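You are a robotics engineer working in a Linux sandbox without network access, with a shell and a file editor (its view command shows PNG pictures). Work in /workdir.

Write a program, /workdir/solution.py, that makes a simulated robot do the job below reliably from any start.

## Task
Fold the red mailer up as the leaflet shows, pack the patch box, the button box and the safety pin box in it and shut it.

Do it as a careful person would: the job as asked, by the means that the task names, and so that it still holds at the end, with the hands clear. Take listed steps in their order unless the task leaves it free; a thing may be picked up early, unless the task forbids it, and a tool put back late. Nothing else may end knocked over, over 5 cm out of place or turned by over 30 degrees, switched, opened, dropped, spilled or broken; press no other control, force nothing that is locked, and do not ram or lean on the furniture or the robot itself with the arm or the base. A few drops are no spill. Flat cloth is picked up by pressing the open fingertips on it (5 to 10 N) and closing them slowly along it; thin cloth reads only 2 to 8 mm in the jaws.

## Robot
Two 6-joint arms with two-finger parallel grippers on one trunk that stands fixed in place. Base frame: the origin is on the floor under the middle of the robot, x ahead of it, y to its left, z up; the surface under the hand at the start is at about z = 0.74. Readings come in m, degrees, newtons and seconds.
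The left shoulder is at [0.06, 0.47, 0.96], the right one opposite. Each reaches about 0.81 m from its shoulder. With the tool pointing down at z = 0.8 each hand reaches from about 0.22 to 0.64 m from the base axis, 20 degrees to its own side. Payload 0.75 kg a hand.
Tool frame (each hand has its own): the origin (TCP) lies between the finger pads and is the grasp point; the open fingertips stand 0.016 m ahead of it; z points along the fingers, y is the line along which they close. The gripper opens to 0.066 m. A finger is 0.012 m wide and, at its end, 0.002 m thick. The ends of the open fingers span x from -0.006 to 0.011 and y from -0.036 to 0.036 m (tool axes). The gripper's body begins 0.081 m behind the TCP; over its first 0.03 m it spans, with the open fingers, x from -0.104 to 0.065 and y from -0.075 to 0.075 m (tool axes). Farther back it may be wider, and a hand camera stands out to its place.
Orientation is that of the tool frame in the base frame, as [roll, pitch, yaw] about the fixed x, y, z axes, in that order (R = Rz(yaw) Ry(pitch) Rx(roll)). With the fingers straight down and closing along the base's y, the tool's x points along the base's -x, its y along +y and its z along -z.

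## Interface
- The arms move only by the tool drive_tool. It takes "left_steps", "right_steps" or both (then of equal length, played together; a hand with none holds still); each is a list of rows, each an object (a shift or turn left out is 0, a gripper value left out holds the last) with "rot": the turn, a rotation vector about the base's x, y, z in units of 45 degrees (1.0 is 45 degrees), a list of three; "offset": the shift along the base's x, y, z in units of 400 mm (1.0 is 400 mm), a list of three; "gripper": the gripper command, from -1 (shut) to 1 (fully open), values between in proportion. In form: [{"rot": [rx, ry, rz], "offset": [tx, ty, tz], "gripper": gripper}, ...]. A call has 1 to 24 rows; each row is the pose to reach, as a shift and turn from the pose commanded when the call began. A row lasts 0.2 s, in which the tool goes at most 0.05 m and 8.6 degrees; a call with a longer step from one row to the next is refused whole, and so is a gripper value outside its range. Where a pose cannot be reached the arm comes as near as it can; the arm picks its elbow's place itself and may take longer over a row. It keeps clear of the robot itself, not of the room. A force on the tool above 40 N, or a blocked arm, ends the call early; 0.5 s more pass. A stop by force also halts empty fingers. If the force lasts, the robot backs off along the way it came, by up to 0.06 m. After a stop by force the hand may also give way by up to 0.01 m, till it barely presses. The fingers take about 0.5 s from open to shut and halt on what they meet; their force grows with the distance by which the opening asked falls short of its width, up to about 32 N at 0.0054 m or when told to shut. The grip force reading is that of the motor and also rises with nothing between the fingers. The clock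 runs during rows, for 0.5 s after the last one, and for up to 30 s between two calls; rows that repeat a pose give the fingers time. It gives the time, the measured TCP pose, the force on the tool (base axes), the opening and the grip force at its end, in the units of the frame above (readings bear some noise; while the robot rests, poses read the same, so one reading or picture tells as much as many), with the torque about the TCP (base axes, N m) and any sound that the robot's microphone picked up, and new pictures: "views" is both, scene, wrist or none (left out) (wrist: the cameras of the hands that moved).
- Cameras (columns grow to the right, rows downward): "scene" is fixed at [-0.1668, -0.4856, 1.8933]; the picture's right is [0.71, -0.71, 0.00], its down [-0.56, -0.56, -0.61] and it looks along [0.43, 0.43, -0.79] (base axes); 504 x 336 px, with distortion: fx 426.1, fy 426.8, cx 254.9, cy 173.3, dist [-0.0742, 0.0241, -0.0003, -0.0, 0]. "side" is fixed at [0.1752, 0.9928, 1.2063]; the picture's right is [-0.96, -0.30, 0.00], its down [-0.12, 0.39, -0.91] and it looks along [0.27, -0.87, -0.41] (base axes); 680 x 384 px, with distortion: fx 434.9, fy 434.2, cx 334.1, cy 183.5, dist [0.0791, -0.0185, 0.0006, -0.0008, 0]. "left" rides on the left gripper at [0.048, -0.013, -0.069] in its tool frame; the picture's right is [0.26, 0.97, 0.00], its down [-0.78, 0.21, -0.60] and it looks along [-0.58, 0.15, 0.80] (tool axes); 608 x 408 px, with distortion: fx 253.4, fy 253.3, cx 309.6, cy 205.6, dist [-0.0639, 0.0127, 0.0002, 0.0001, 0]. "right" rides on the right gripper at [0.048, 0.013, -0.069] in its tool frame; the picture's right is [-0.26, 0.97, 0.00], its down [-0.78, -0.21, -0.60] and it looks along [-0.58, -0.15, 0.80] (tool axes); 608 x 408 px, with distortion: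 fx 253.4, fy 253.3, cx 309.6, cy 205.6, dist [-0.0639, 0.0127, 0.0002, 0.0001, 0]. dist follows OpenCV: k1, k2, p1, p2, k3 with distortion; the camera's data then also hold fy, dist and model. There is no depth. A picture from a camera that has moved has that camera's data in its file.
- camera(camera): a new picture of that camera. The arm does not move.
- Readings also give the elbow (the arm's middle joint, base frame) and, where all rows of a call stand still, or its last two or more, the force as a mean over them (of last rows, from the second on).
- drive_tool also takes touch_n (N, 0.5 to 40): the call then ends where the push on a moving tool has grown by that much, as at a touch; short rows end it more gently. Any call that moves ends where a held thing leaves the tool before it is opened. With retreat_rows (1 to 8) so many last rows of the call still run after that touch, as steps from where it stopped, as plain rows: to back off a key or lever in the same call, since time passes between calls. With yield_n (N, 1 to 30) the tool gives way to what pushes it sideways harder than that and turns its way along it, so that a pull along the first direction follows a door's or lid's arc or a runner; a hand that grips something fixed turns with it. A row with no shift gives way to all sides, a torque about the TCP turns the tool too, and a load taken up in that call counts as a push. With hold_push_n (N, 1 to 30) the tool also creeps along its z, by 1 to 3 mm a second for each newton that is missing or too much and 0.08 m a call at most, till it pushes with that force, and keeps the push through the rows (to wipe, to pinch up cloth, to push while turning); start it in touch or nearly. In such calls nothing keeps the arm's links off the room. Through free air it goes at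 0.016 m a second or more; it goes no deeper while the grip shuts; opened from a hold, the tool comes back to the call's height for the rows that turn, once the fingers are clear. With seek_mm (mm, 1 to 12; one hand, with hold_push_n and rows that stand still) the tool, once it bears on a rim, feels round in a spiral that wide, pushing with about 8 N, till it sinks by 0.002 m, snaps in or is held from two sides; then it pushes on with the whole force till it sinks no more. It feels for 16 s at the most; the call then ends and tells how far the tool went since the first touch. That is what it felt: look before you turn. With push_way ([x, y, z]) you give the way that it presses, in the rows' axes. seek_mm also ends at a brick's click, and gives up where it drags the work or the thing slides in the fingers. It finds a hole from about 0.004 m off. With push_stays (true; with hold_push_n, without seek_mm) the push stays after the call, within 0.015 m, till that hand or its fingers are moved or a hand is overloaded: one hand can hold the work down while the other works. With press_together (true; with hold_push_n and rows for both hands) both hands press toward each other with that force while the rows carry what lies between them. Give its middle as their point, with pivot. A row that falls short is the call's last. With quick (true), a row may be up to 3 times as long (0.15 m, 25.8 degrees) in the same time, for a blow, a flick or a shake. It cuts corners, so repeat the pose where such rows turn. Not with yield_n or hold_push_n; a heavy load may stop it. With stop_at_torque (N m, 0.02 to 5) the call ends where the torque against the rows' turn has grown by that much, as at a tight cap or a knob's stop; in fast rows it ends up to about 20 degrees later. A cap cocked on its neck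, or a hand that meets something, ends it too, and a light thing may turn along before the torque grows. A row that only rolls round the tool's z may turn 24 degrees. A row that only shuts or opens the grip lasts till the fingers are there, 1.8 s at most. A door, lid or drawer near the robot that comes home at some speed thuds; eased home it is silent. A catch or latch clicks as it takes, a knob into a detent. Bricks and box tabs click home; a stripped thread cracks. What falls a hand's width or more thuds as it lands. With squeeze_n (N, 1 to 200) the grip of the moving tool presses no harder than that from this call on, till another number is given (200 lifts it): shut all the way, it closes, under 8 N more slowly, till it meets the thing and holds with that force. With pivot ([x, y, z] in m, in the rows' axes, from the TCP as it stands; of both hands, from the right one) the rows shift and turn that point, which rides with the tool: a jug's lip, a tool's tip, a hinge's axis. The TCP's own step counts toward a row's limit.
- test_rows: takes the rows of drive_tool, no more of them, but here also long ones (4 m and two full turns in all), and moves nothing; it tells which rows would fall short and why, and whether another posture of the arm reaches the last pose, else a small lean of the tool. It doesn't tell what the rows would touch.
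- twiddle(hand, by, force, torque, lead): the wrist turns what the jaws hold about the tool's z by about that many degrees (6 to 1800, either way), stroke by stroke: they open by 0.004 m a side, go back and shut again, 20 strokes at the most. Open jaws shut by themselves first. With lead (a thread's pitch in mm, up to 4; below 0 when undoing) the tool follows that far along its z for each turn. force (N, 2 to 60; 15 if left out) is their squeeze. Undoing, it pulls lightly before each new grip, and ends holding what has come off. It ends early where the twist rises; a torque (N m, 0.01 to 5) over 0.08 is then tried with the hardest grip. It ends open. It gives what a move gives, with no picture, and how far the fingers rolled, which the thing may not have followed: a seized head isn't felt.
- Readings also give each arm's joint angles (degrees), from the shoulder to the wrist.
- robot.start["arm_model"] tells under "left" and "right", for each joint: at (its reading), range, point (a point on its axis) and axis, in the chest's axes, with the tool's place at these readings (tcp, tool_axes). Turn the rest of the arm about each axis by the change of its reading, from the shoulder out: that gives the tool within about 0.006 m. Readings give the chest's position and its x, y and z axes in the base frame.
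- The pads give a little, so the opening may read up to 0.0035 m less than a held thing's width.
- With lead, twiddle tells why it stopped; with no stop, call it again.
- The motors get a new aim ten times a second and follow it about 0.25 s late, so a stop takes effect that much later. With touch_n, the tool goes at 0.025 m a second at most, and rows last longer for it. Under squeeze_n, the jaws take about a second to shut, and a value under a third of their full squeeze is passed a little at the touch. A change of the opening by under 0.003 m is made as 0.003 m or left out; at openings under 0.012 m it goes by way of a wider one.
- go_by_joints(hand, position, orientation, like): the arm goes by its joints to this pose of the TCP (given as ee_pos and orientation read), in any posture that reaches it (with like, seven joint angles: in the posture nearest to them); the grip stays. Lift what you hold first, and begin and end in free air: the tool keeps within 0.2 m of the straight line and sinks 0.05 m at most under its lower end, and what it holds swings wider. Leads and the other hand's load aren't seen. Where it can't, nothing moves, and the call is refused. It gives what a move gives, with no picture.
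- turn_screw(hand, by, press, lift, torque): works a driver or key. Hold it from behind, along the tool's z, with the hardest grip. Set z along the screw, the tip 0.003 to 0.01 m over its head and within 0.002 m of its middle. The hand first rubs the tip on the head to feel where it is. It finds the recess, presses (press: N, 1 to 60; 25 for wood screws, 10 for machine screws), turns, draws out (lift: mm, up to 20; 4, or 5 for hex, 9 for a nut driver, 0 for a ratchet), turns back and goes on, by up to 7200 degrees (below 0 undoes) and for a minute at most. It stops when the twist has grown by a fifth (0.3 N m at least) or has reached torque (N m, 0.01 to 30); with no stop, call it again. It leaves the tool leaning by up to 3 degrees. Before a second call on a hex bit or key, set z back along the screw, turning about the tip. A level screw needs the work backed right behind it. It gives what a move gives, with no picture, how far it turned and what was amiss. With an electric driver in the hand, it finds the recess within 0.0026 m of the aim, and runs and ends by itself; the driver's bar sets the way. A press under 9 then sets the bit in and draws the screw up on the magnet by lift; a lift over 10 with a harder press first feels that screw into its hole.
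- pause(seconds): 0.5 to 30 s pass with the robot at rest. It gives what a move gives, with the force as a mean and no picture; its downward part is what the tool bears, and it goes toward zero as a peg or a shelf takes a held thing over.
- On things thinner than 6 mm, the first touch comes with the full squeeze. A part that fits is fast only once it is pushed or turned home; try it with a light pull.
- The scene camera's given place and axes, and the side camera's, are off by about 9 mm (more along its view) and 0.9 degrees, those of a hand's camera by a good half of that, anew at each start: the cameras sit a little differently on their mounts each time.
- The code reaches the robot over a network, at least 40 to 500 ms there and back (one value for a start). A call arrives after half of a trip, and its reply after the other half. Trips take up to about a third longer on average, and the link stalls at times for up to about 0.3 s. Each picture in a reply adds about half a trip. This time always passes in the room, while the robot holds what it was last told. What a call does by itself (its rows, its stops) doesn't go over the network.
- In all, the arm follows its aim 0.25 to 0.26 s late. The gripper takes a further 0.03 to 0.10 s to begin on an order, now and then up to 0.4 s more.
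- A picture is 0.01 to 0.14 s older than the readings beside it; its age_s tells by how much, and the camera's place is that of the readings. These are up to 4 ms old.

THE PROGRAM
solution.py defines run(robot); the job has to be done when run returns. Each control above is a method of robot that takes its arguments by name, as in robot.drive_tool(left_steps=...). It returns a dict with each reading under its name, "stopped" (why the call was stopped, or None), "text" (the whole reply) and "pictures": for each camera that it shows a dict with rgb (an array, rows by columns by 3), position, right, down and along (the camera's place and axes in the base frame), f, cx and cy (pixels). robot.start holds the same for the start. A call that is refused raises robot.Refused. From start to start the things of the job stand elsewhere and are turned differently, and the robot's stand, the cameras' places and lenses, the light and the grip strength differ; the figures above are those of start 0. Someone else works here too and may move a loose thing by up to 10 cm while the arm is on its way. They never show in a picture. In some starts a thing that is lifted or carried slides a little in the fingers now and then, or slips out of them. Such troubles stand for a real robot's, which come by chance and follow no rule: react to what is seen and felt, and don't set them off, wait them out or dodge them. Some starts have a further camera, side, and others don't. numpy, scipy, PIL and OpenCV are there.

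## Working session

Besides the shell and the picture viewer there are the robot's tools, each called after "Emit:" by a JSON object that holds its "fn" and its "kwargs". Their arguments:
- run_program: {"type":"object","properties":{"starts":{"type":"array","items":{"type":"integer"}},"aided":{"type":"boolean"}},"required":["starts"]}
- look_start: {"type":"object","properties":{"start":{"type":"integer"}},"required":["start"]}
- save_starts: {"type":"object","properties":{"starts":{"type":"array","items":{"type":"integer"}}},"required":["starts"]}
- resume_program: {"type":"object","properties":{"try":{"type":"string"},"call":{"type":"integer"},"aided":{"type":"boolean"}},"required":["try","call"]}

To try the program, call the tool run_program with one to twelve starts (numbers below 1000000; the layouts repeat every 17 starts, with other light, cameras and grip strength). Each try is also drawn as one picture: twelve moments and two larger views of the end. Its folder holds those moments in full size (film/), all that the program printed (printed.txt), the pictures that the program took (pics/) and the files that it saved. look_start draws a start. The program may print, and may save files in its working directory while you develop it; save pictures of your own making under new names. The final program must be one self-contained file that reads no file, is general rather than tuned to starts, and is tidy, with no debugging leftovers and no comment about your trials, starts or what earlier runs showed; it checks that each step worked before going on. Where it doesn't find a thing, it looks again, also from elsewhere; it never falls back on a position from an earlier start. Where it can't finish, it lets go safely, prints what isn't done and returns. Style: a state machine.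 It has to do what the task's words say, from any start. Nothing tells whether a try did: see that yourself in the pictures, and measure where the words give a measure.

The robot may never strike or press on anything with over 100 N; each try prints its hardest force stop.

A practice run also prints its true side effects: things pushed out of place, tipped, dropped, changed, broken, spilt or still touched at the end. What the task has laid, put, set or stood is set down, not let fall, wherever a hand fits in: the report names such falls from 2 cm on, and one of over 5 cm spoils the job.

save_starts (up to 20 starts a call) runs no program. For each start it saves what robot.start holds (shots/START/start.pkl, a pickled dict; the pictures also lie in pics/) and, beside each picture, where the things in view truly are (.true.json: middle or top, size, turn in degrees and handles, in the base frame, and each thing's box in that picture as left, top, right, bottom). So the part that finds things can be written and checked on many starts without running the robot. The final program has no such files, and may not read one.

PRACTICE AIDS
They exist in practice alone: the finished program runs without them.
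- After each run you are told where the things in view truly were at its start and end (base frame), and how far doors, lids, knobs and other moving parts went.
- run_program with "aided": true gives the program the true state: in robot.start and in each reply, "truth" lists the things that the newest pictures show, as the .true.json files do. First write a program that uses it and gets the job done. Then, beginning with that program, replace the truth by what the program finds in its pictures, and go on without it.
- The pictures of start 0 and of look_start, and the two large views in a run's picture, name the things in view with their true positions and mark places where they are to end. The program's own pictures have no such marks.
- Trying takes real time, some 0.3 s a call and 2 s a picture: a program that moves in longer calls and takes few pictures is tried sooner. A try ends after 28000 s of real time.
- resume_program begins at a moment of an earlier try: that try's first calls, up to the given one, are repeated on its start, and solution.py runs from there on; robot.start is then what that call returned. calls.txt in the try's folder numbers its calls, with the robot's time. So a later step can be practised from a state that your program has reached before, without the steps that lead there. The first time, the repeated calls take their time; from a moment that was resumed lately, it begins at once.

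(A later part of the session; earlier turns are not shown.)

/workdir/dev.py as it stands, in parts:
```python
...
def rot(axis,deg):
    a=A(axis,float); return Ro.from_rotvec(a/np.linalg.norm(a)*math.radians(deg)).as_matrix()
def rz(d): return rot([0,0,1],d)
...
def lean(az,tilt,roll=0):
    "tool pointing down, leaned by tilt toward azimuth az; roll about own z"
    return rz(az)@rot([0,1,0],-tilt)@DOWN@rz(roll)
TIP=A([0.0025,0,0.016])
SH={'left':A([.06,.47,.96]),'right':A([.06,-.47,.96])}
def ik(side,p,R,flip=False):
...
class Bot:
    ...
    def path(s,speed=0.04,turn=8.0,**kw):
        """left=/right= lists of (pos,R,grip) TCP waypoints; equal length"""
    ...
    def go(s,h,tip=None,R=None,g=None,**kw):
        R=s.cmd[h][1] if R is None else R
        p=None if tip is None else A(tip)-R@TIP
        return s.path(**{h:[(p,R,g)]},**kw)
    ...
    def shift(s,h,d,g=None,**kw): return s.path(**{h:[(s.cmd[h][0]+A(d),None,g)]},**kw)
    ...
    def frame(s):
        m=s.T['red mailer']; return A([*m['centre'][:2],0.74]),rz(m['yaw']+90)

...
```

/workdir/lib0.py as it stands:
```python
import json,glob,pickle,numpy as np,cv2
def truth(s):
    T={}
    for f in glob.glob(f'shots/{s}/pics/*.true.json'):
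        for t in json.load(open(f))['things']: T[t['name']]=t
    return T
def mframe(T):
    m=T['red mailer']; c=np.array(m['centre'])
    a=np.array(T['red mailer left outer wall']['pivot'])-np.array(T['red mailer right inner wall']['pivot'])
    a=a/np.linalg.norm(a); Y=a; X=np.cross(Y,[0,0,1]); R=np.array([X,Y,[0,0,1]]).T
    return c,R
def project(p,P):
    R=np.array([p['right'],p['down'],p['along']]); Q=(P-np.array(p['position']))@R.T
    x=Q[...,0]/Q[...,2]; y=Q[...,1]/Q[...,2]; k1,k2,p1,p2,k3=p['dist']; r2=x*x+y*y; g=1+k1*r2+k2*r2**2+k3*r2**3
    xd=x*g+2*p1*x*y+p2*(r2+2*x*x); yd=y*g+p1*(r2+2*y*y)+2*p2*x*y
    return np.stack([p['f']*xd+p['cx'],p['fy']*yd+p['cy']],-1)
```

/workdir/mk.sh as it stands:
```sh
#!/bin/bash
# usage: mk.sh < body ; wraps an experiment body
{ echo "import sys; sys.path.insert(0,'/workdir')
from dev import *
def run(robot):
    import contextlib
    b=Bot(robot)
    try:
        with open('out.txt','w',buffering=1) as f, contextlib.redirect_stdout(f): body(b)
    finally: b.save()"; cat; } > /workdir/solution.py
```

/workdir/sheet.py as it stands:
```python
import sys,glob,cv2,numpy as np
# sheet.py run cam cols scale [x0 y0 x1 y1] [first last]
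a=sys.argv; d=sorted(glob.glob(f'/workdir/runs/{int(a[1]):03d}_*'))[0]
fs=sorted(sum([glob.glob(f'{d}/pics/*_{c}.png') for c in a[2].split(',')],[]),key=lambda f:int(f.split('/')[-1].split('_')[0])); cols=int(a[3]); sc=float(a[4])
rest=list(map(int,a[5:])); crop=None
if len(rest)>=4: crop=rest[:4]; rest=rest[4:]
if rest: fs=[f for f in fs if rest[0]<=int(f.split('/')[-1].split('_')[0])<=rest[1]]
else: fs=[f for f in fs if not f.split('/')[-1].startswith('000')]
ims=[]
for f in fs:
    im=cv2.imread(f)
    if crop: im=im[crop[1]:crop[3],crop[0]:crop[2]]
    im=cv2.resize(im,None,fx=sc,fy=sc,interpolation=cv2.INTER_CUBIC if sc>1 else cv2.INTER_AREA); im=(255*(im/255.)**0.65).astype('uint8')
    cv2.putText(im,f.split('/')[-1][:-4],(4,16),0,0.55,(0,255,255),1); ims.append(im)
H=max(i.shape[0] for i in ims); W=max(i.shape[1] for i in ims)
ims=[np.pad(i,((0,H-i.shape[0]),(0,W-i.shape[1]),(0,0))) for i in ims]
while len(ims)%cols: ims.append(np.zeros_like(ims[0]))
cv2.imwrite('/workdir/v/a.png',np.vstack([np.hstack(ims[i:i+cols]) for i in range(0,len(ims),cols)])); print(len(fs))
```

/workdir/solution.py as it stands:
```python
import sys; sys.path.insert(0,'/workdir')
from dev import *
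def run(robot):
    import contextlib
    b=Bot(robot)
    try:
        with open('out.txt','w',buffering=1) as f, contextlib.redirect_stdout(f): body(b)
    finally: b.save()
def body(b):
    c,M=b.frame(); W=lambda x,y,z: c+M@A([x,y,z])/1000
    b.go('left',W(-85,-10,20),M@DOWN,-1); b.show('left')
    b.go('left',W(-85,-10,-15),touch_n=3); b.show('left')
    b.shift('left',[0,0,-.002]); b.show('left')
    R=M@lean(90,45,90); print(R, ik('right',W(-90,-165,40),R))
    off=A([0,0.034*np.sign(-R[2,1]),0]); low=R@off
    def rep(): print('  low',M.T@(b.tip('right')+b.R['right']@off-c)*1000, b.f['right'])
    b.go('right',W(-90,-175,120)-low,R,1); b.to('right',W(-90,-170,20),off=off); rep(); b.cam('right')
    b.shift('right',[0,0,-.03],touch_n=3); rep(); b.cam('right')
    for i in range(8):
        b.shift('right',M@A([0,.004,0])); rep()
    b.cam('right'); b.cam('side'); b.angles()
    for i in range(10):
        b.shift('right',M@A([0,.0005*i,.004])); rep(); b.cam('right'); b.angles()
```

```bash
cd /workdir; cat runs/004*/out.txt; python3 sheet.py 4 right 4 0.7
```

```text
 l tip [0.2834 0.2532 0.7657] err [1.2 0.4 5.7] [-0.4 -0.4 -0. ] f [-0.2 -0.4  2.3] w 0.0
   stopped: stopped in row 1 (left hand): the force on the tool changed by as much as was asked; the commanded pose now lies on the row's line, as far along as the tool got
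 l tip [0.2827 0.2532 0.7435] err [ 0.5  0.4 -0. ] [-0.5 -0.5 -0.1] f [-1.8  1.6  9.5] w 0.0
 l tip [0.2827 0.2531 0.7436] err [0.5 0.3 2.1] [-0.5 -0.5 -0.1] f [-1.3  1.   7.4] w 0.0
[[-0.9613 -0.1949 -0.1949]
 [-0.2756  0.6797  0.6797]
 [-0.      0.7071 -0.7071]] [55.6201 54.429   0.     68.9041 57.8002 40.0666 -1.0524]
  low [ -88.3463 -167.7401   20.8177] [1.2 0.7 0.8]
   stopped: stopped in row 1 (right hand): the force on the tool changed by as much as was asked; the commanded pose now lies on the row's line, as far along as the tool got
  low [ -90.5194 -169.494    -3.9202] [0.9 1.5 1.5]
  low [ -90.9384 -169.9427   -3.7339] [ 1.2 -1.6  0.3]
  low [ -93.3737 -163.0097    0.1336] [-2.8 -4.   1.1]
  low [ -92.4676 -158.1435    5.0533] [-4.2 -4.9  1.7]
  low [ -90.6905 -154.4378    6.7007] [-3.  -4.7  1.7]
  low [ -91.5389 -150.1996    6.4223] [-3.7 -5.5  1.9]
  low [ -90.5049 -146.2309    6.4223] [-3.9 -6.2  1.9]
  low [ -90.8927 -142.2874    6.9269] [-3.2 -5.6  2.2]
  low [ -90.7581 -138.0439    7.2223] [-3.3 -5.7  2. ]
 [0.361, 0.286, 0.742] -74.0 0 {}
  low [ -91.3012 -138.2531    6.875 ] [-1.2 -2.1  0.7]
 [0.361, 0.286, 0.742] -74.0 0 {}
  low [ -92.5125 -138.6016    6.3336] [-1.2 -3.1  0.6]
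 [0.361, 0.286, 0.742] -74.0 0 {}
  low [ -93.2279 -138.97      6.1883] [-1.7 -1.4 -0.1]
 [0.361, 0.286, 0.742] -74.0 0 {}
  low [ -94.4067 -137.6805    8.9945] [-1.8 -3.7  0.8]
 [0.361, 0.286, 0.742] -74.0 0 {}
  low [ -93.7438 -136.3881   13.0229] [-2.4 -3.5 -0.1]
 [0.361, 0.286, 0.741] -74.0 0 {}
  low [ -92.8217 -133.6017   17.0116] [-3.2 -4.3  0.2]
 [0.361, 0.286, 0.741] -74.0 0 {}
  low [ -93.0726 -130.6339   21.1172] [-3. -4.  1.]
 [0.361, 0.286, 0.741] -74.0 0 {}
  low [ -92.7877 -126.892    27.1889] [-3.3 -4.5  0.5]
 [0.361, 0.286, 0.741] -74.0 0 {}
  low [ -91.1195 -126.3086   30.1979] [ -4.4 -10.3  -2.9]
 [0.361, 0.286, 0.742] -74.0 0 {}
  low [ -88.7591 -125.3332   30.9206] [ -3.8 -15.5  -3.5]
 [0.361, 0.286, 0.742] -74.0 0 {}
13
```

View /workdir/v/a.png

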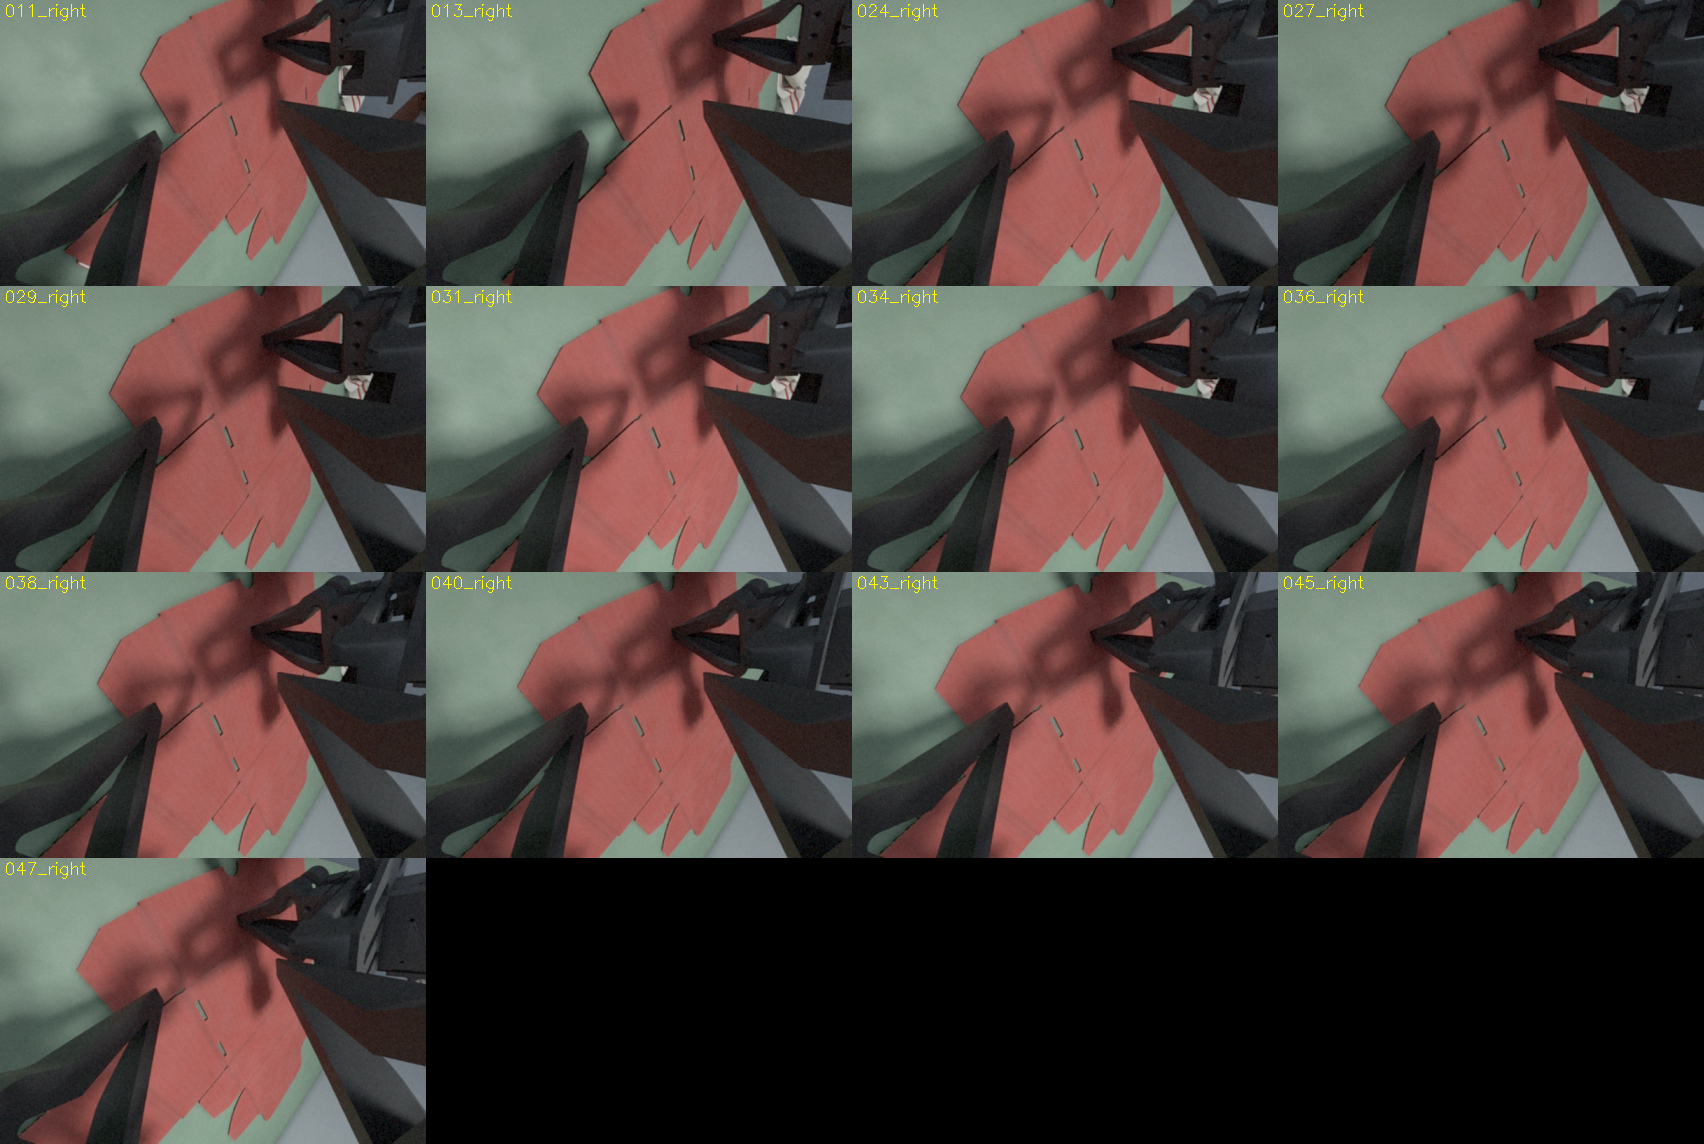

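```bash
cd /workdir; cat > vis.py <<'E'
import numpy as np, cv2, math
from scipy.spatial.transform import Rotation as Ro
from scipy.ndimage import map_coordinates
A=np.array
T=0.003
def arc(cx,cy,r,a0,a1,n=5): return [(cx+r*math.cos(a),cy+r*math.sin(a)) for a in np.radians(np.linspace(a0,a1,n))]
def panels():
    P={}
    def add(name,parent,pivot,axis,poly):
        poly=A(poly,float)/1000
        if np.sum(poly[:,0]*np.roll(poly[:,1],-1)-poly[:,1]*np.roll(poly[:,0],-1))<0: poly=poly[::-1]
        P[name]=(parent,A([pivot[0],pivot[1],1.5])/1000,A(axis,float),poly)
    add('base',None,(0,0),(0,0,1),[(-59,-98.3),(59,-98.3),(59,98.3),(-59,98.3)])
    add('front','base',(-59,0),(0,1,0),[(-59,-95),(-59,95),(-132,95)]+arc(-132,0,10,90,-90)+[(-132,-95)])
    add('back','base',(59,0),(0,-1,0),[(59,-95),(59,95),(132.2,95),(132.2,-95)])
    add('lid','back',(132.2,0),(0,-1,0),[(132.2,-87.2),(132.2,87.2),(247,87.2),(247,-87.2)])
    add('tuck','lid',(247,0),(0,-1,0),[(247,-83),(247,83)]+arc(295,65,18,90,0)+arc(295,-65,18,0,-90))
    for n,s in (('l',1),('r',-1)):
        m=lambda pts,k=1:[(k*x,s*y) for x,y in pts]
        ear=[(62,95),(130,95),(127.5,125),(114,150),(62,150)]
        add(n+'fe','front',(-96,s*95),(s,0,0),m(ear,-1)); add(n+'be','back',(96,s*95),(s,0,0),m(ear))
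        add(n+'o','base',(0,s*98.3),(s,0,0),m([(-60,98.3),(60,98.3),(60,171.3),(-60,171.3)]))
        add(n+'t',n+'o',(0,s*171.3),(s,0,0),m([(-57,171.3),(57,171.3),(57,178.2),(-57,178.2)]))
        add(n+'i',n+'t',(0,s*178.2),(s,0,0),m([(-56,178.2),(56,178.2),(53,248.5),(-53,248.5)]))
        add(n+'w','lid',(187,s*87.2),(s,0,0),m([(134,87.2),(238,87.2),(217,151),(183,151),(170,143),(159,134),(147,120),(138,104)]))
    return P
PAN=panels()
def rotm(v): return Ro.from_rotvec(v).as_matrix()
def frames(ang):
    F={}
    for n,(par,piv,ax,poly) in PAN.items():
        if par is None: F[n]=(np.eye(3),np.zeros(3)); continue
        R=rotm(ax*math.radians(ang.get(n,0))); Rp,tp=F[par]; F[n]=(Rp@R,tp+Rp@(piv-R@piv))
    return F
class Cam:
    def __init__(s,p):
        s.rgb=p.get('rgb'); s.K=(p['f'],p.get('fy',p['f']),p['cx'],p['cy']); s.dist=A(p.get('dist',[0]*5))
        R=np.column_stack([p['right'],p['down'],p['along']]); u,_,v=np.linalg.svd(R); s.R=u@v; s.t=A(p['position'],float)
    def pix(s,Q):
        z=np.maximum(Q[...,2],1e-3); x=Q[...,0]/z; y=Q[...,1]/z; k1,k2,p1,p2,k3=s.dist; r2=np.minimum(x*x+y*y,2.5); g=1+r2*(k1+r2*(k2+r2*k3))
        return np.stack([s.K[0]*(x*g+2*p1*x*y+p2*(r2+2*x*x))+s.K[2],s.K[1]*(y*g+p1*(r2+2*y*y)+2*p2*x*y)+s.K[3]],-1)
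    def proj(s,P): return s.pix((P-s.t)@s.R)
    def ray(s,uv):
        uv=A(uv,float); K=A([[s.K[0],0,s.K[2]],[0,s.K[1],s.K[3]],[0,0,1]])
        xy=cv2.undistortPointsIter(uv.reshape(-1,1,2),K,s.dist,None,None,(3,20,1e-6)).reshape(uv.shape)
        return np.concatenate([xy,np.ones_like(xy[...,:1])],-1)
    def ground(s,uv,z):
        d=s.ray(uv)@s.R.T; return s.t+d*((z-s.t[2])/d[...,2:3])
def redness(c): c=c+3.0; return (c[...,0]-c[...,1])/(c[...,0]+c[...,1])
def outline(step=0.004):
    "points of the flat blank's rim, with outward normals"
    pts=[];nrm=[];tag=[]
    polys={n:(p[3]*1e4).astype('float32') for n,p in PAN.items()}
    for n,(_,_,_,poly) in PAN.items():
        for i,(a,b) in enumerate(zip(poly,np.roll(poly,-1,0))):
            L=np.linalg.norm(b-a); d=(b-a)/L; o=A([d[1],-d[0]]); k=max(1,int((L-0.004)/step))
            for t in (np.linspace(0.004,L-0.004,k) if k>1 else [L/2]):
                p=a+d*t
                if any(cv2.pointPolygonTest(q,tuple(map(float,(p+o*e)*1e4)),False)>=0 for q in polys.values() for e in (0.002,0.007)): continue
                if n in('li','ri') and abs(o[1])>.9 and 0.016<abs(p[0])<0.046: continue
                pts.append(p);nrm.append(o);tag.append((n,i))
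    return A(pts),A(nrm),tag
RIM,RIMN,RIMTAG=outline()
def find_edges(rgb,uv,n,reach):
    "sub-pixel offset along n of the change from card to table"
    ts=np.arange(-reach-4,reach+4.01,0.5); g=uv[:,None]+n[:,None]*ts[None,:,None]
    H,W=rgb.shape[:2]; f=rgb.astype('float32')
    c=cv2.remap(f,g[...,0].astype('float32'),g[...,1].astype('float32'),cv2.INTER_LINEAR)
    red=redness(c); card=red>0.17; table=(red<-0.02)&(c[...,1]>30)&(c[...,1]>c[...,2]*0.97)
    m=len(ts); score=np.full((len(uv),m),-9.)
    ok=card[:,:-14]&card[:,2:-12]&table[:,12:-2]&table[:,14:]
    score[:,7:-7]=np.where(ok,(red[:,5:-9]-red[:,9:-5])-0.004*abs(ts[7:-7]),-9)
    k=score.argmax(1); i=np.arange(len(uv)); good=score[i,k]>0; k=np.clip(k,7,m-8)
    w=c[i[:,None],k[:,None]+np.arange(-7,8)]; w=w[...,0]-w[...,1]
    lo=w[:,-3:].mean(1,keepdims=True); hi=w[:,:3].mean(1,keepdims=True)
    off=ts[k]+(np.clip((w-lo)/np.maximum(hi-lo,1),-.2,1.2).sum(1)-7.5)*0.5
    return off,good
def fit_flat(cam,R,t,reaches=(30,15,8,4,3),prior=None):
    "R,t: blank in the camera's frame; returns the refined pose and fit data"
    for reach in reaches:
        eye=-R.T@t; facing=np.sum((eye[:2]-RIM)*RIMN,1)>0
        P=np.column_stack([RIM,np.where(facing,T*0.5,T)]); Q=P@R.T+t; uv=cam.pix(Q)
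        tang=np.column_stack([-RIMN[:,1],RIMN[:,0],0*facing])@R.T
        d=cam.pix(Q+tang*1e-4)-uv; d/=np.linalg.norm(d,axis=1,keepdims=True)+1e-12; n=np.column_stack([d[:,1],-d[:,0]])
        n*=np.sign(np.sum((cam.pix(Q+np.column_stack([RIMN,0*facing])@R.T*1e-4)-uv)*n,1))[:,None]
        H,W=cam.rgb.shape[:2]; vis=(Q[:,2]>0.02)&(uv[:,0]>4)&(uv[:,0]<W-5)&(uv[:,1]>4)&(uv[:,1]<H-5)
        off,good=find_edges(cam.rgb,uv,n,reach); good&=vis
        if good.sum()<12: return None
        P,n,tg=P[good],n[good],uv[good]+n[good]*off[good,None]
        for it in range(6):
            Q=P@R.T+t; u=cam.pix(Q); r=np.sum((tg-u)*n,1)
            G=np.stack([np.sum((cam.pix(Q+e*1e-5)-u)*n,1)/1e-5 for e in np.eye(3)],1); J=np.hstack([G,np.cross(Q,G)])
            sc=max(0.6,min(reach/3,1.5*np.median(abs(r)))); w=1/(1+(r/sc)**2)
            Hs=J.T@(J*w[:,None]); x=np.linalg.solve(Hs+np.diag([1/.03**2]*3+[1/.1**2]*3)*sc**2,J.T@(w*r))
            dR=rotm(x[3:]); R=dR@R; t=dR@t+x[:3]
    return dict(R=R,t=t,r=r,idx=np.nonzero(good)[0],H=Hs,n=int(good.sum()),rms=float(np.sqrt(np.sum(w*r*r)/w.sum())),inl=int((abs(r)<1.2).sum()),P=P,nrm=n,tg=tg,G=G)
E
cat > t1.py <<'E'
from vis import *
import lib0,pickle,collections
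np.set_printoptions(precision=1,suppress=True,linewidth=170)
res=collections.defaultdict(list)
for s in range(17):
    Tt=lib0.truth(s); c,M=lib0.mframe(Tt); c[2]=.74; d=pickle.load(open(f'shots/{s}/start.pkl','rb'))
    out=''
    for cn in ['left','right','side','scene']:
        cam=Cam(d['pictures'][cn]); f=fit_flat(cam,cam.R.T@M,cam.R.T@(c-cam.t))
        if f is None: out+=' | none'; continue
        Rc=M@f['R'].T; tc=c-Rc@f['t']
        out+=f" | {f['inl']}/{f['n']} {f['rms']:.2f}"
        if cn in('left','right'): out+=f" {(tc-cam.t)*1000} {np.degrees(Ro.from_matrix(Rc@cam.R.T).as_rotvec())}"
        if f['inl']>150:
            for k,r,g in zip(f['idx'],f['r'],f['G']):
                gn=g@f['R']@np.append(RIMN[k],0)
                if abs(r)<2 and gn>400: res[RIMTAG[k]].append(r/gn*1000)
    print(s,out)
print([(k,tuple(np.round(PAN[k[0]][3][k[1]]*1000).astype(int).tolist()),round(float(np.median(v)),1)) for k,v in res.items() if len(v)>20 and k[0][0]!='l' or k[0]=='lid'])
E
python3 t1.py
```

```text
0  | 280/281 0.25 [-3.9  1.8 -0.2] [ 0.1 -1.5  0.4] | 67/67 0.15 [-1.7  0.8 -1.8] [ 1.3  1.3 -1.2] | 352/355 0.22 | 245/247 0.17
1  | 263/266 0.26 [ 0.  -0.4 -0.1] [-6.1 -0.3  2.1] | 49/51 0.26 [ 1.9  5.5 -4.6] [ 2.  -0.6 -2.9] | 262/264 0.19 | 354/357 0.19
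2  | 319/323 0.24 [-2.1 -7.4 -6.8] [-0.6 -2.6 -0. ] | 50/51 0.21 [-12.6  12.4   4.7] [ 0.  -3.2  3.8] | 354/356 0.18 | 353/353 0.17
3  | 331/332 0.21 [ 0.3 -1.2  5.2] [0.9 0.2 0.2] | 51/51 0.23 [18.9 -8.3 -8.2] [-0.4  0.4 -0.1] | 367/368 0.21 | 355/355 0.15
4  | 273/275 0.24 [ 3.7  0.6 -5.3] [ 2.3  0.9 -2.6] | 64/64 0.13 [-11.4  13.7   2.7] [-0.1 -2.4 -1.5] | 348/349 0.17 | 266/272 0.20
5  | 232/233 0.25 [ 1.5 -5.8  1.4] [ 1.1 -1.9  0.4] | 76/76 0.16 [-1.6  5.  18.4] [-0.5  3.2 -1.9] | 356/358 0.19 | 256/257 0.18
6  | 350/354 0.24 [-5.2 -2.5 -1.1] [-3.8 -0.2  0.7] | 57/57 0.14 [-8.6  3.3 -0.9] [ 2.8 -0.6  1.1] | 350/351 0.16 | 276/276 0.15
7  | 288/288 0.26 [ 6.   4.  -9.7] [ 0.2 -0.7 -0.5] | 47/47 0.12 [-2.   1.4 -8. ] [-0.9 -0.7  1.6] | 344/344 0.16 | 283/283 0.16
8  | 345/348 0.24 [-2.6  1.4 -0.6] [-1.3  0.6 -1.2] | 83/83 0.14 [-7.5  1.1 -1.5] [-0.   1.1 -0.3] | 273/274 0.18 | 361/361 0.18
9  | 231/236 0.25 [-5.7 -0.   0.6] [-0.7 -0.9 -1.8] | 60/60 0.14 [ 8.9 -1.  -8.7] [0.4 0.4 1.7] | 346/347 0.16 | 359/359 0.17
10  | 235/237 0.26 [ 1.1  4.1 -6.9] [ 1.8 -3.3 -2. ] | 56/56 0.16 [  5.8 -12.1   2.2] [ 2.6  4.4 -2.1] | 348/348 0.18 | 207/215 0.22
11  | 306/312 0.27 [ 3.9 10.5  1.3] [ 0.3  2.1 -2.5] | 58/58 0.12 [  0.7   1.4 -10.7] [-0.7 -2.  -3. ] | 355/356 0.17 | 361/362 0.18
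12  | 342/345 0.23 [ 8.1 -5.2 -5.7] [ 1.5 -0.7  5.6] | 66/66 0.13 [ 1.5  4.7 -8.2] [ 0.1 -2.4 -0.4] | 336/337 0.16 | 359/360 0.19
13  | 342/345 0.22 [ 9.9  2.1 -6.9] [1.9 0.9 0.9] | 65/65 0.15 [ 6.4  5.3 -1.6] [ 1.9  0.6 -3.3] | 359/361 0.19 | 250/255 0.21
14  | 338/346 0.23 [-1.5 -6.6  6.6] [ 0.8 -2.2  0.8] | 57/57 0.15 [  9.5  -6.  -16.4] [-3.4 -2.   0.2] | 314/314 0.18 | 318/323 0.20
15  | 269/275 0.25 [-6.3 -6.5  5.2] [-2.  -0.4  1.7] | 74/74 0.19 [-1.6 -2.5  6.5] [ 1.   2.9 -1.2] | 349/351 0.19 | 261/261 0.14
16  | 277/280 0.23 [-2.1  2.1  0.1] [ 1.9 -0.2  1. ] | 111/112 0.21 [ 1.6  0.2 -7. ] [-2.2 -1.1  2.4] | 351/351 0.16 | 313/314 0.16
[(('lid', 1), (247, 87), 0.2), (('lid', 3), (132, -87), 0.7), (('tuck', 9), (295, 83), -0.9), (('tuck', 11), (247, -83), -0.6), (('rfe', 3), (-114, -150), -0.2), (('rbe', 0), (62, -150), -0.4), (('rbe', 1), (114, -150), -0.2), (('rbe', 2), (128, -125), -0.2), (('ro', 1), (60, -171), 0.2), (('ro', 3), (-60, -98), 0.3), (('rt', 3), (-57, -171), -0.0), (('ri', 0), (-53, -248), 0.3), (('ri', 1), (53, -248), -0.0), (('ri', 3), (-56, -178), 0.1), (('rw', 0), (138, -104), -0.3), (('rw', 1), (147, -120), -0.8), (('rw', 2), (159, -134), -1.2), (('rw', 4), (183, -151), -0.1), (('front', 2), (-132, 95), -0.1), (('front', 7), (-132, -10), -0.2), (('lid', 0), (247, -87), 2.5), (('tuck', 4), (313, -65), -0.3), (('rfe', 1), (-130, -95), 0.2), (('rw', 5), (217, -151), 0.8), (('rfe', 2), (-128, -125), 0.0)]
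```

```bash
cd /workdir; ./mk.sh <<'E'
def body(b):
    c,M=b.frame(); W=lambda x,y,z: c+M@A([x,y,z])/1000
    rng=np.random.default_rng(1)
    b.go('right',[.3,-.25,.95],lean(30,20))
    k=0
    while k<36:
        tip=W(rng.uniform(-80,120),rng.uniform(-250,120),rng.uniform(50,220))
        R=lean(rng.uniform(-120,20),rng.uniform(0,45),0); R=R@rz(rng.uniform(-90,90))
        q=ik('left',tip-R@TIP,R)
        if q is None or q[1]>62 or q[3]>150 or q[3]<25 or abs(q[4])>80 or q[5]<20 or abs(q[6])>130: continue
        cam=tip+R@A([.048,-.013,-.085]); al=R@A([-.58,.15,.8])-R[:,0]*-0.3
        hit=cam+al*(.74-cam[2])/al[2]
        if al[2]>-.5 or np.linalg.norm(hit-W(40,0,0))>.15: continue
        k+=1
        b.go('left',tip,R,[1,0,1,.5][k%4]); b.shift('left',[0,0,0]); b.cam('left')
        if k%3==0:
            d=rng.normal(size=3); d*=0.015/np.linalg.norm(d)
            b.shift('left',d); b.shift('left',[0,0,0]); b.cam('left')
    b.go('left',[.36,.1,.82],lean(-60,25),1); b.go('right',[.36,-.15,.82],lean(60,25),1)
    base={h:b.cmd[h] for h in SH}; x={h:np.zeros(6) for h in SH}
    for i in range(70):
        for h in SH: x[h]=0.8*x[h]+rng.normal(size=6)*A([.005]*3+[.03]*3)*rng.choice([.3,1,1.5])
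        b.path(**{h:[(base[h][0]+x[h][:3],Ro.from_rotvec(x[h][3:]).as_matrix()@base[h][1],None)] for h in SH})
        if i%5==0: b.shift('left',[0,0,0])
E
```

```text
(no output)
```

Emit:
{"fn": "run_program", "kwargs": {"starts": [0,12], "aided": true}}

```text
start 0: the program ran to its end; ended at 244 s after 231 calls; force stops 0; side effects: none; picture: runs/005_start0/film.png
truly, at the start (base frame, m): red mailer middle [0.361, 0.286, 0.741], turned -74.0 degrees; patch box middle [0.398, -0.048, 0.748], turned -84.0 degrees; red mailer inside top [0.365, 0.287, 0.743], turned -74.0 degrees; button box middle [0.298, -0.054, 0.748], turned -105.0 degrees; safety pin box middle [0.476, -0.035, 0.748], turned -108.0 degrees; red mailer front wall middle [0.27, 0.26, 0.741], turned to 0.0 degrees (shut 90.0, open 0.0); red mailer right front ear middle [0.304, 0.143, 0.741], turned to -0.0 degrees (shut 90.0, open 0.0); red mailer right outer wall middle [0.398, 0.156, 0.741], turned to -0.0 degrees (shut 90.0, open 0.0); red mailer back wall middle [0.453, 0.312, 0.741], turned to -0.0 degrees (shut 90.0, open 0.0); red mailer right inner wall middle [0.42, 0.08, 0.741], turned to 0.0 degrees (shut 90.0, open 0.0); red mailer right wall top middle [0.409, 0.118, 0.741], turned to 0.0 degrees (shut 90.0, open 0.0); red mailer left front ear middle [0.237, 0.377, 0.741], turned to -0.0 degrees (shut 90.0, open 0.0); red mailer right back ear middle [0.485, 0.195, 0.741], turned to 0.0 degrees (shut 90.0, open 0.0); red mailer left outer wall middle [0.324, 0.416, 0.741], turned to -0.0 degrees (shut 90.0, open 0.0); red mailer left back ear middle [0.418, 0.428, 0.741], turned to 0.0 degrees (shut 90.0, open 0.0); red mailer left wall top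 middle [0.313, 0.454, 0.741], turned to 0.0 degrees (shut 90.0, open 0.0)
truly, at the end (base frame, m): red mailer middle [0.361, 0.286, 0.741], turned -74.0 degrees; patch box middle [0.398, -0.048, 0.748], turned -84.0 degrees; red mailer inside top [0.365, 0.287, 0.743], turned -74.0 degrees; button box middle [0.298, -0.054, 0.748], turned -105.0 degrees; safety pin box middle [0.476, -0.035, 0.748], turned -108.0 degrees; red mailer right front ear middle [0.304, 0.143, 0.741], turned to -0.0 degrees (shut 90.0, open 0.0); red mailer right wall top middle [0.409, 0.118, 0.741], turned to 0.0 degrees (shut 90.0, open 0.0); red mailer right outer wall middle [0.398, 0.156, 0.741], turned to -0.0 degrees (shut 90.0, open 0.0); red mailer right inner wall middle [0.42, 0.08, 0.741], turned to 0.0 degrees (shut 90.0, open 0.0); red mailer right back ear middle [0.485, 0.195, 0.741], turned to 0.0 degrees (shut 90.0, open 0.0); red mailer front wall middle [0.27, 0.26, 0.741], turned to 0.0 degrees (shut 90.0, open 0.0); red mailer back wall middle [0.453, 0.312, 0.741], turned to -0.0 degrees (shut 90.0, open 0.0); red mailer right lid wing middle [0.575, 0.228, 0.741], turned to 0.0 degrees (shut 90.0, open 0.0); red mailer left front ear middle [0.237, 0.377, 0.741], turned to -0.0 degrees (shut 90.0, open 0.0); red mailer lid middle [0.543, 0.338, 0.741], turned to -0.0 degrees (shut 90.0, open 0.0); red mailer left outer wall middle [0.324, 0.416, 0.741], turned to -0.0 degrees (shut 90.0, open 0.0)
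truly, parts that move: red mailer front wall turns from 90 (shut) to 0 (open) degrees: 0 at the start, 0 to 0 on the way, 0 at the end; red mailer right front ear turns from 90 (shut) to 0 (open) degrees: -0 at the start, -0 to -0 on the way, -0 at the end; red mailer right outer wall turns from 90 (shut) to 0 (open) degrees: -0 at the start, -0 to -0 on the way, -0 at the end; red mailer back wall turns from 90 (shut) to 0 (open) degrees: -0 at the start, -0 to -0 on the way, -0 at the end; red mailer right inner wall turns from 90 (shut) to 0 (open) degrees: 0 at the start, 0 to 0 on the way, 0 at the end; red mailer right wall top turns from 90 (shut) to 0 (open) degrees: 0 at the start, 0 to 0 on the way, 0 at the end; red mailer left front ear turns from 90 (shut) to 0 (open) degrees: -0 at the start, -0 to -0 on the way, -0 at the end; red mailer right back ear turns from 90 (shut) to 0 (open) degrees: 0 at the start, 0 to 0 on the way, 0 at the end

start 12: the program ran to its end; ended at 261 s after 231 calls; force stops 0; side effects: none; picture: runs/005_start12/film.png
truly, at the start (base frame, m): red mailer middle [0.419, 0.298, 0.741], turned -86.0 degrees; patch box middle [0.413, -0.07, 0.748], turned -100.0 degrees; red mailer inside top [0.423, 0.298, 0.743], turned -86.0 degrees; button box middle [0.334, -0.038, 0.748], turned -101.0 degrees; safety pin box middle [0.511, -0.074, 0.748], turned -81.0 degrees; red mailer front wall middle [0.324, 0.291, 0.741], turned to 0.0 degrees (shut 90.0, open 0.0); red mailer right front ear middle [0.334, 0.17, 0.741], turned to -0.0 degrees (shut 90.0, open 0.0); red mailer right outer wall middle [0.428, 0.163, 0.741], turned to -0.0 degrees (shut 90.0, open 0.0); red mailer right inner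 wall middle [0.434, 0.084, 0.741], turned to 0.0 degrees (shut 90.0, open 0.0); red mailer right wall top middle [0.431, 0.123, 0.741], turned to 0.0 degrees (shut 90.0, open 0.0); red mailer right back ear middle [0.521, 0.183, 0.741], turned to 0.0 degrees (shut 90.0, open 0.0); red mailer back wall middle [0.514, 0.305, 0.741], turned to -0.0 degrees (shut 90.0, open 0.0); red mailer left front ear middle [0.316, 0.412, 0.741], turned to -0.0 degrees (shut 90.0, open 0.0); red mailer left outer wall middle [0.409, 0.432, 0.741], turned to -0.0 degrees (shut 90.0, open 0.0); red mailer left wall top middle [0.406, 0.472, 0.741], turned to 0.0 degrees (shut 90.0, open 0.0); red mailer left back ear middle [0.504, 0.426, 0.741], turned to 0.0 degrees (shut 90.0, open 0.0)
truly, at the end (base frame, m): red mailer middle [0.419, 0.298, 0.741], turned -86.0 degrees; patch box middle [0.413, -0.07, 0.748], turned -100.0 degrees; red mailer inside top [0.423, 0.298, 0.743], turned -86.0 degrees; button box middle [0.334, -0.038, 0.748], turned -101.0 degrees; safety pin box middle [0.511, -0.074, 0.748], turned -81.0 degrees; red mailer right inner wall middle [0.434, 0.084, 0.741], turned to 0.0 degrees (shut 90.0, open 0.0); red mailer right front ear middle [0.334, 0.17, 0.741], turned to -0.0 degrees (shut 90.0, open 0.0); red mailer right wall top middle [0.431, 0.123, 0.741], turned to 0.0 degrees (shut 90.0, open 0.0); red mailer right outer wall middle [0.428, 0.163, 0.741], turned to -0.0 degrees (shut 90.0, open 0.0); red mailer right back ear middle [0.521, 0.183, 0.741], turned to 0.0 degrees (shut 90.0, open 0.0); red mailer front wall middle [0.324, 0.291, 0.741], turned to 0.0 degrees (shut 90.0, open 0.0); red mailer back wall middle [0.514, 0.305, 0.741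], turned to -0.0 degrees (shut 90.0, open 0.0); pincushion middle [0.43, -0.19, 0.571], turned -90.0 degrees; red mailer right lid wing middle [0.616, 0.197, 0.741], turned to 0.0 degrees (shut 90.0, open 0.0); needle tube middle [0.5, -0.205, 0.577], turned -90.0 degrees; red mailer left front ear middle [0.316, 0.412, 0.741], turned to -0.0 degrees (shut 90.0, open 0.0)
truly, parts that move: red mailer front wall turns from 90 (shut) to 0 (open) degrees: 0 at the start, 0 to 0 on the way, 0 at the end; red mailer right front ear turns from 90 (shut) to 0 (open) degrees: -0 at the start, -0 to -0 on the way, -0 at the end; red mailer right outer wall turns from 90 (shut) to 0 (open) degrees: -0 at the start, -0 to -0 on the way, -0 at the end; red mailer right inner wall turns from 90 (shut) to 0 (open) degrees: 0 at the start, 0 to 0 on the way, 0 at the end; red mailer right wall top turns from 90 (shut) to 0 (open) degrees: 0 at the start, 0 to 0 on the way, 0 at the end; red mailer right back ear turns from 90 (shut) to 0 (open) degrees: 0 at the start, 0 to 0 on the way, 0 at the end; red mailer back wall turns from 90 (shut) to 0 (open) degrees: -0 at the start, -0 to -0 on the way, -0 at the end; red mailer left front ear turns from 90 (shut) to 0 (open) degrees: -0 at the start, -0 to -0 on the way, -0 at the end
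```

```bash
cd /workdir; cat runs/00[56]*/out.txt; ls runs; ls runs/005*/pics | head -20
```

```text
002_start0
003_start0
004_start0
005_start0
005_start12
runs/005_start0/pics:
000_left.json
000_left.png
000_right.json
000_right.png
000_scene.json
000_scene.png
000_side.json
000_side.png
005_left.json
005_left.png
008_left.json
008_left.png
012_left.json
012_left.png
015_left.json
015_left.png
019_left.json
019_left.png
022_left.json
```

```bash
cd /workdir
cat > kin.py <<'E'
from dev import *
def fk_all(side,q):
    "q: 7 readings (deg) -> joint points, axes, TCP pos, R"
    s=-1 if side=='left' else 1
    R1=rz(s*q[0]); p1=SH[side]; ax=[A([0,0,s*1.]),R1[:,1]]; pts=[p1,p1]
    R2=R1@rot([0,1,0],q[1]); p3=p1+R2@A([.05955,0,.3]); ax.append(R1[:,1]); pts.append(p3)
    R3=R2@rot([0,1,0],q[3]); p4=p3+R3@A([0,0,.3]); ax.append(s*R3[:,2]); pts.append(p4)
    R4=R3@rz(s*q[4]); ax.append(R4[:,1]); pts.append(p4)
    R5=R4@rot([0,1,0],q[5]); ax.append(s*R5[:,2]); pts.append(p4)
    R=R5@rz(s*q[6])@rz(180)
    return A(pts),A(ax),p4+R[:,2]*.1997,R
def fk(side,q): return fk_all(side,q)[2:]
J6=[0,1,3,4,5,6]
E
cat > t2.py <<'E'
from kin import *
import sys
np.set_printoptions(precision=2)
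for run in ['005_start0','005_start12']:
  L=pickle.load(open(f'runs/{run}/log.pkl','rb'))
  import cv2
  img=np.full((2*260,6*300,3),255,'uint8')
  for hi,h in enumerate(SH):
    D=[(ik(h,*l['cmd'][h]),A(l['r'][h+'_joint angles']),ik(h,A(l['r'][h+'_ee_pos']),Ro.from_euler('xyz',l['r'][h+'_orientation'],degrees=True).as_matrix()),A(l['r'][h+'_ee_pos'])) for l in L[1:] if l['name']=='drive']
    qc,qm,qi=[A([d[k] for d in D])[:,J6] for k in range(3)]
    print(run,h,'ik-read',(qi-qm).mean(0),(qi-qm).std(0),'fk',np.std([fk(h,d[1])[0]-d[3] for d in D],0)*1000)
    e=(qi-qc)[-84:]; dq=np.diff(qi,axis=0)[-84:]
    for j in range(6):
        up=dq[:,j]>.2; dn=dq[:,j]<-.2
        print('   j',j,'up %.2f±%.2f dn %.2f±%.2f'%(e[up,j].mean(),e[up,j].std(),e[dn,j].mean(),e[dn,j].std()),end='')
        cv2.line(img,(j*300,hi*260+130),(j*300+290,hi*260+130),(0,0,0)); cv2.line(img,(j*300+150,hi*260),(j*300+150,hi*260+250),(0,0,0))
        for a,bb in zip(dq[:,j],e[:,j]): cv2.circle(img,(int(j*300+150+np.clip(a*40,-145,145)),int(hi*260+130-bb*90)),2,(200,0,0),-1)
    print()
  cv2.imwrite(f'v/{run}.png',img)
cv2.imwrite('v/a.png',np.vstack([cv2.imread(f'v/{r}.png') for r in ['005_start0','005_start12']]))
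E
python3 t2.py
```

```text
005_start0 left ik-read [ 0.01  0.    0.02  0.02 -0.05  0.03] [0.04 0.04 0.04 0.12 0.06 0.14] fk [0.22 0.25 0.27]
   j 0 up -0.56±0.11 dn -0.20±0.12   j 1 up -0.71±0.11 dn 1.44±0.15   j 2 up 0.22±0.22 dn 1.12±0.17   j 3 up 2.16±0.87 dn 2.86±1.06   j 4 up -0.28±0.29 dn 0.53±0.28   j 5 up -2.98±1.06 dn -2.33±0.98
005_start0 right ik-read [ 0.   -0.01 -0.    0.03 -0.06  0.03] [0.04 0.03 0.04 0.08 0.05 0.1 ] fk [0.2  0.23 0.29]
   j 0 up -1.07±0.16 dn -0.63±0.14   j 1 up -1.62±0.24 dn 0.44±0.22   j 2 up -0.12±0.28 dn 0.83±0.21   j 3 up 2.54±0.94 dn 3.70±1.37   j 4 up 1.57±0.34 dn 2.15±0.40   j 5 up -4.12±1.47 dn -3.02±1.00
005_start12 left ik-read [-0.   -0.01  0.01  0.02 -0.03  0.02] [0.04 0.04 0.05 0.09 0.06 0.1 ] fk [0.25 0.24 0.3 ]
   j 0 up -0.48±0.09 dn -0.17±0.13   j 1 up -0.86±0.11 dn 1.05±0.12   j 2 up 0.49±0.20 dn 1.32±0.20   j 3 up 2.15±0.81 dn 2.62±0.67   j 4 up -0.11±0.31 dn 0.45±0.24   j 5 up -2.59±0.83 dn -2.21±0.85
005_start12 right ik-read [-0.   -0.    0.02  0.05 -0.08 -0.  ] [0.04 0.04 0.04 0.11 0.06 0.12] fk [0.2  0.22 0.24]
   j 0 up -1.02±0.12 dn -0.63±0.14   j 1 up -1.51±0.12 dn 0.51±0.16   j 2 up -0.15±0.27 dn 0.86±0.13   j 3 up 2.52±1.22 dn 3.67±1.60   j 4 up 1.58±0.33 dn 2.35±0.41   j 5 up -3.88±1.50 dn -2.90±1.25
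```

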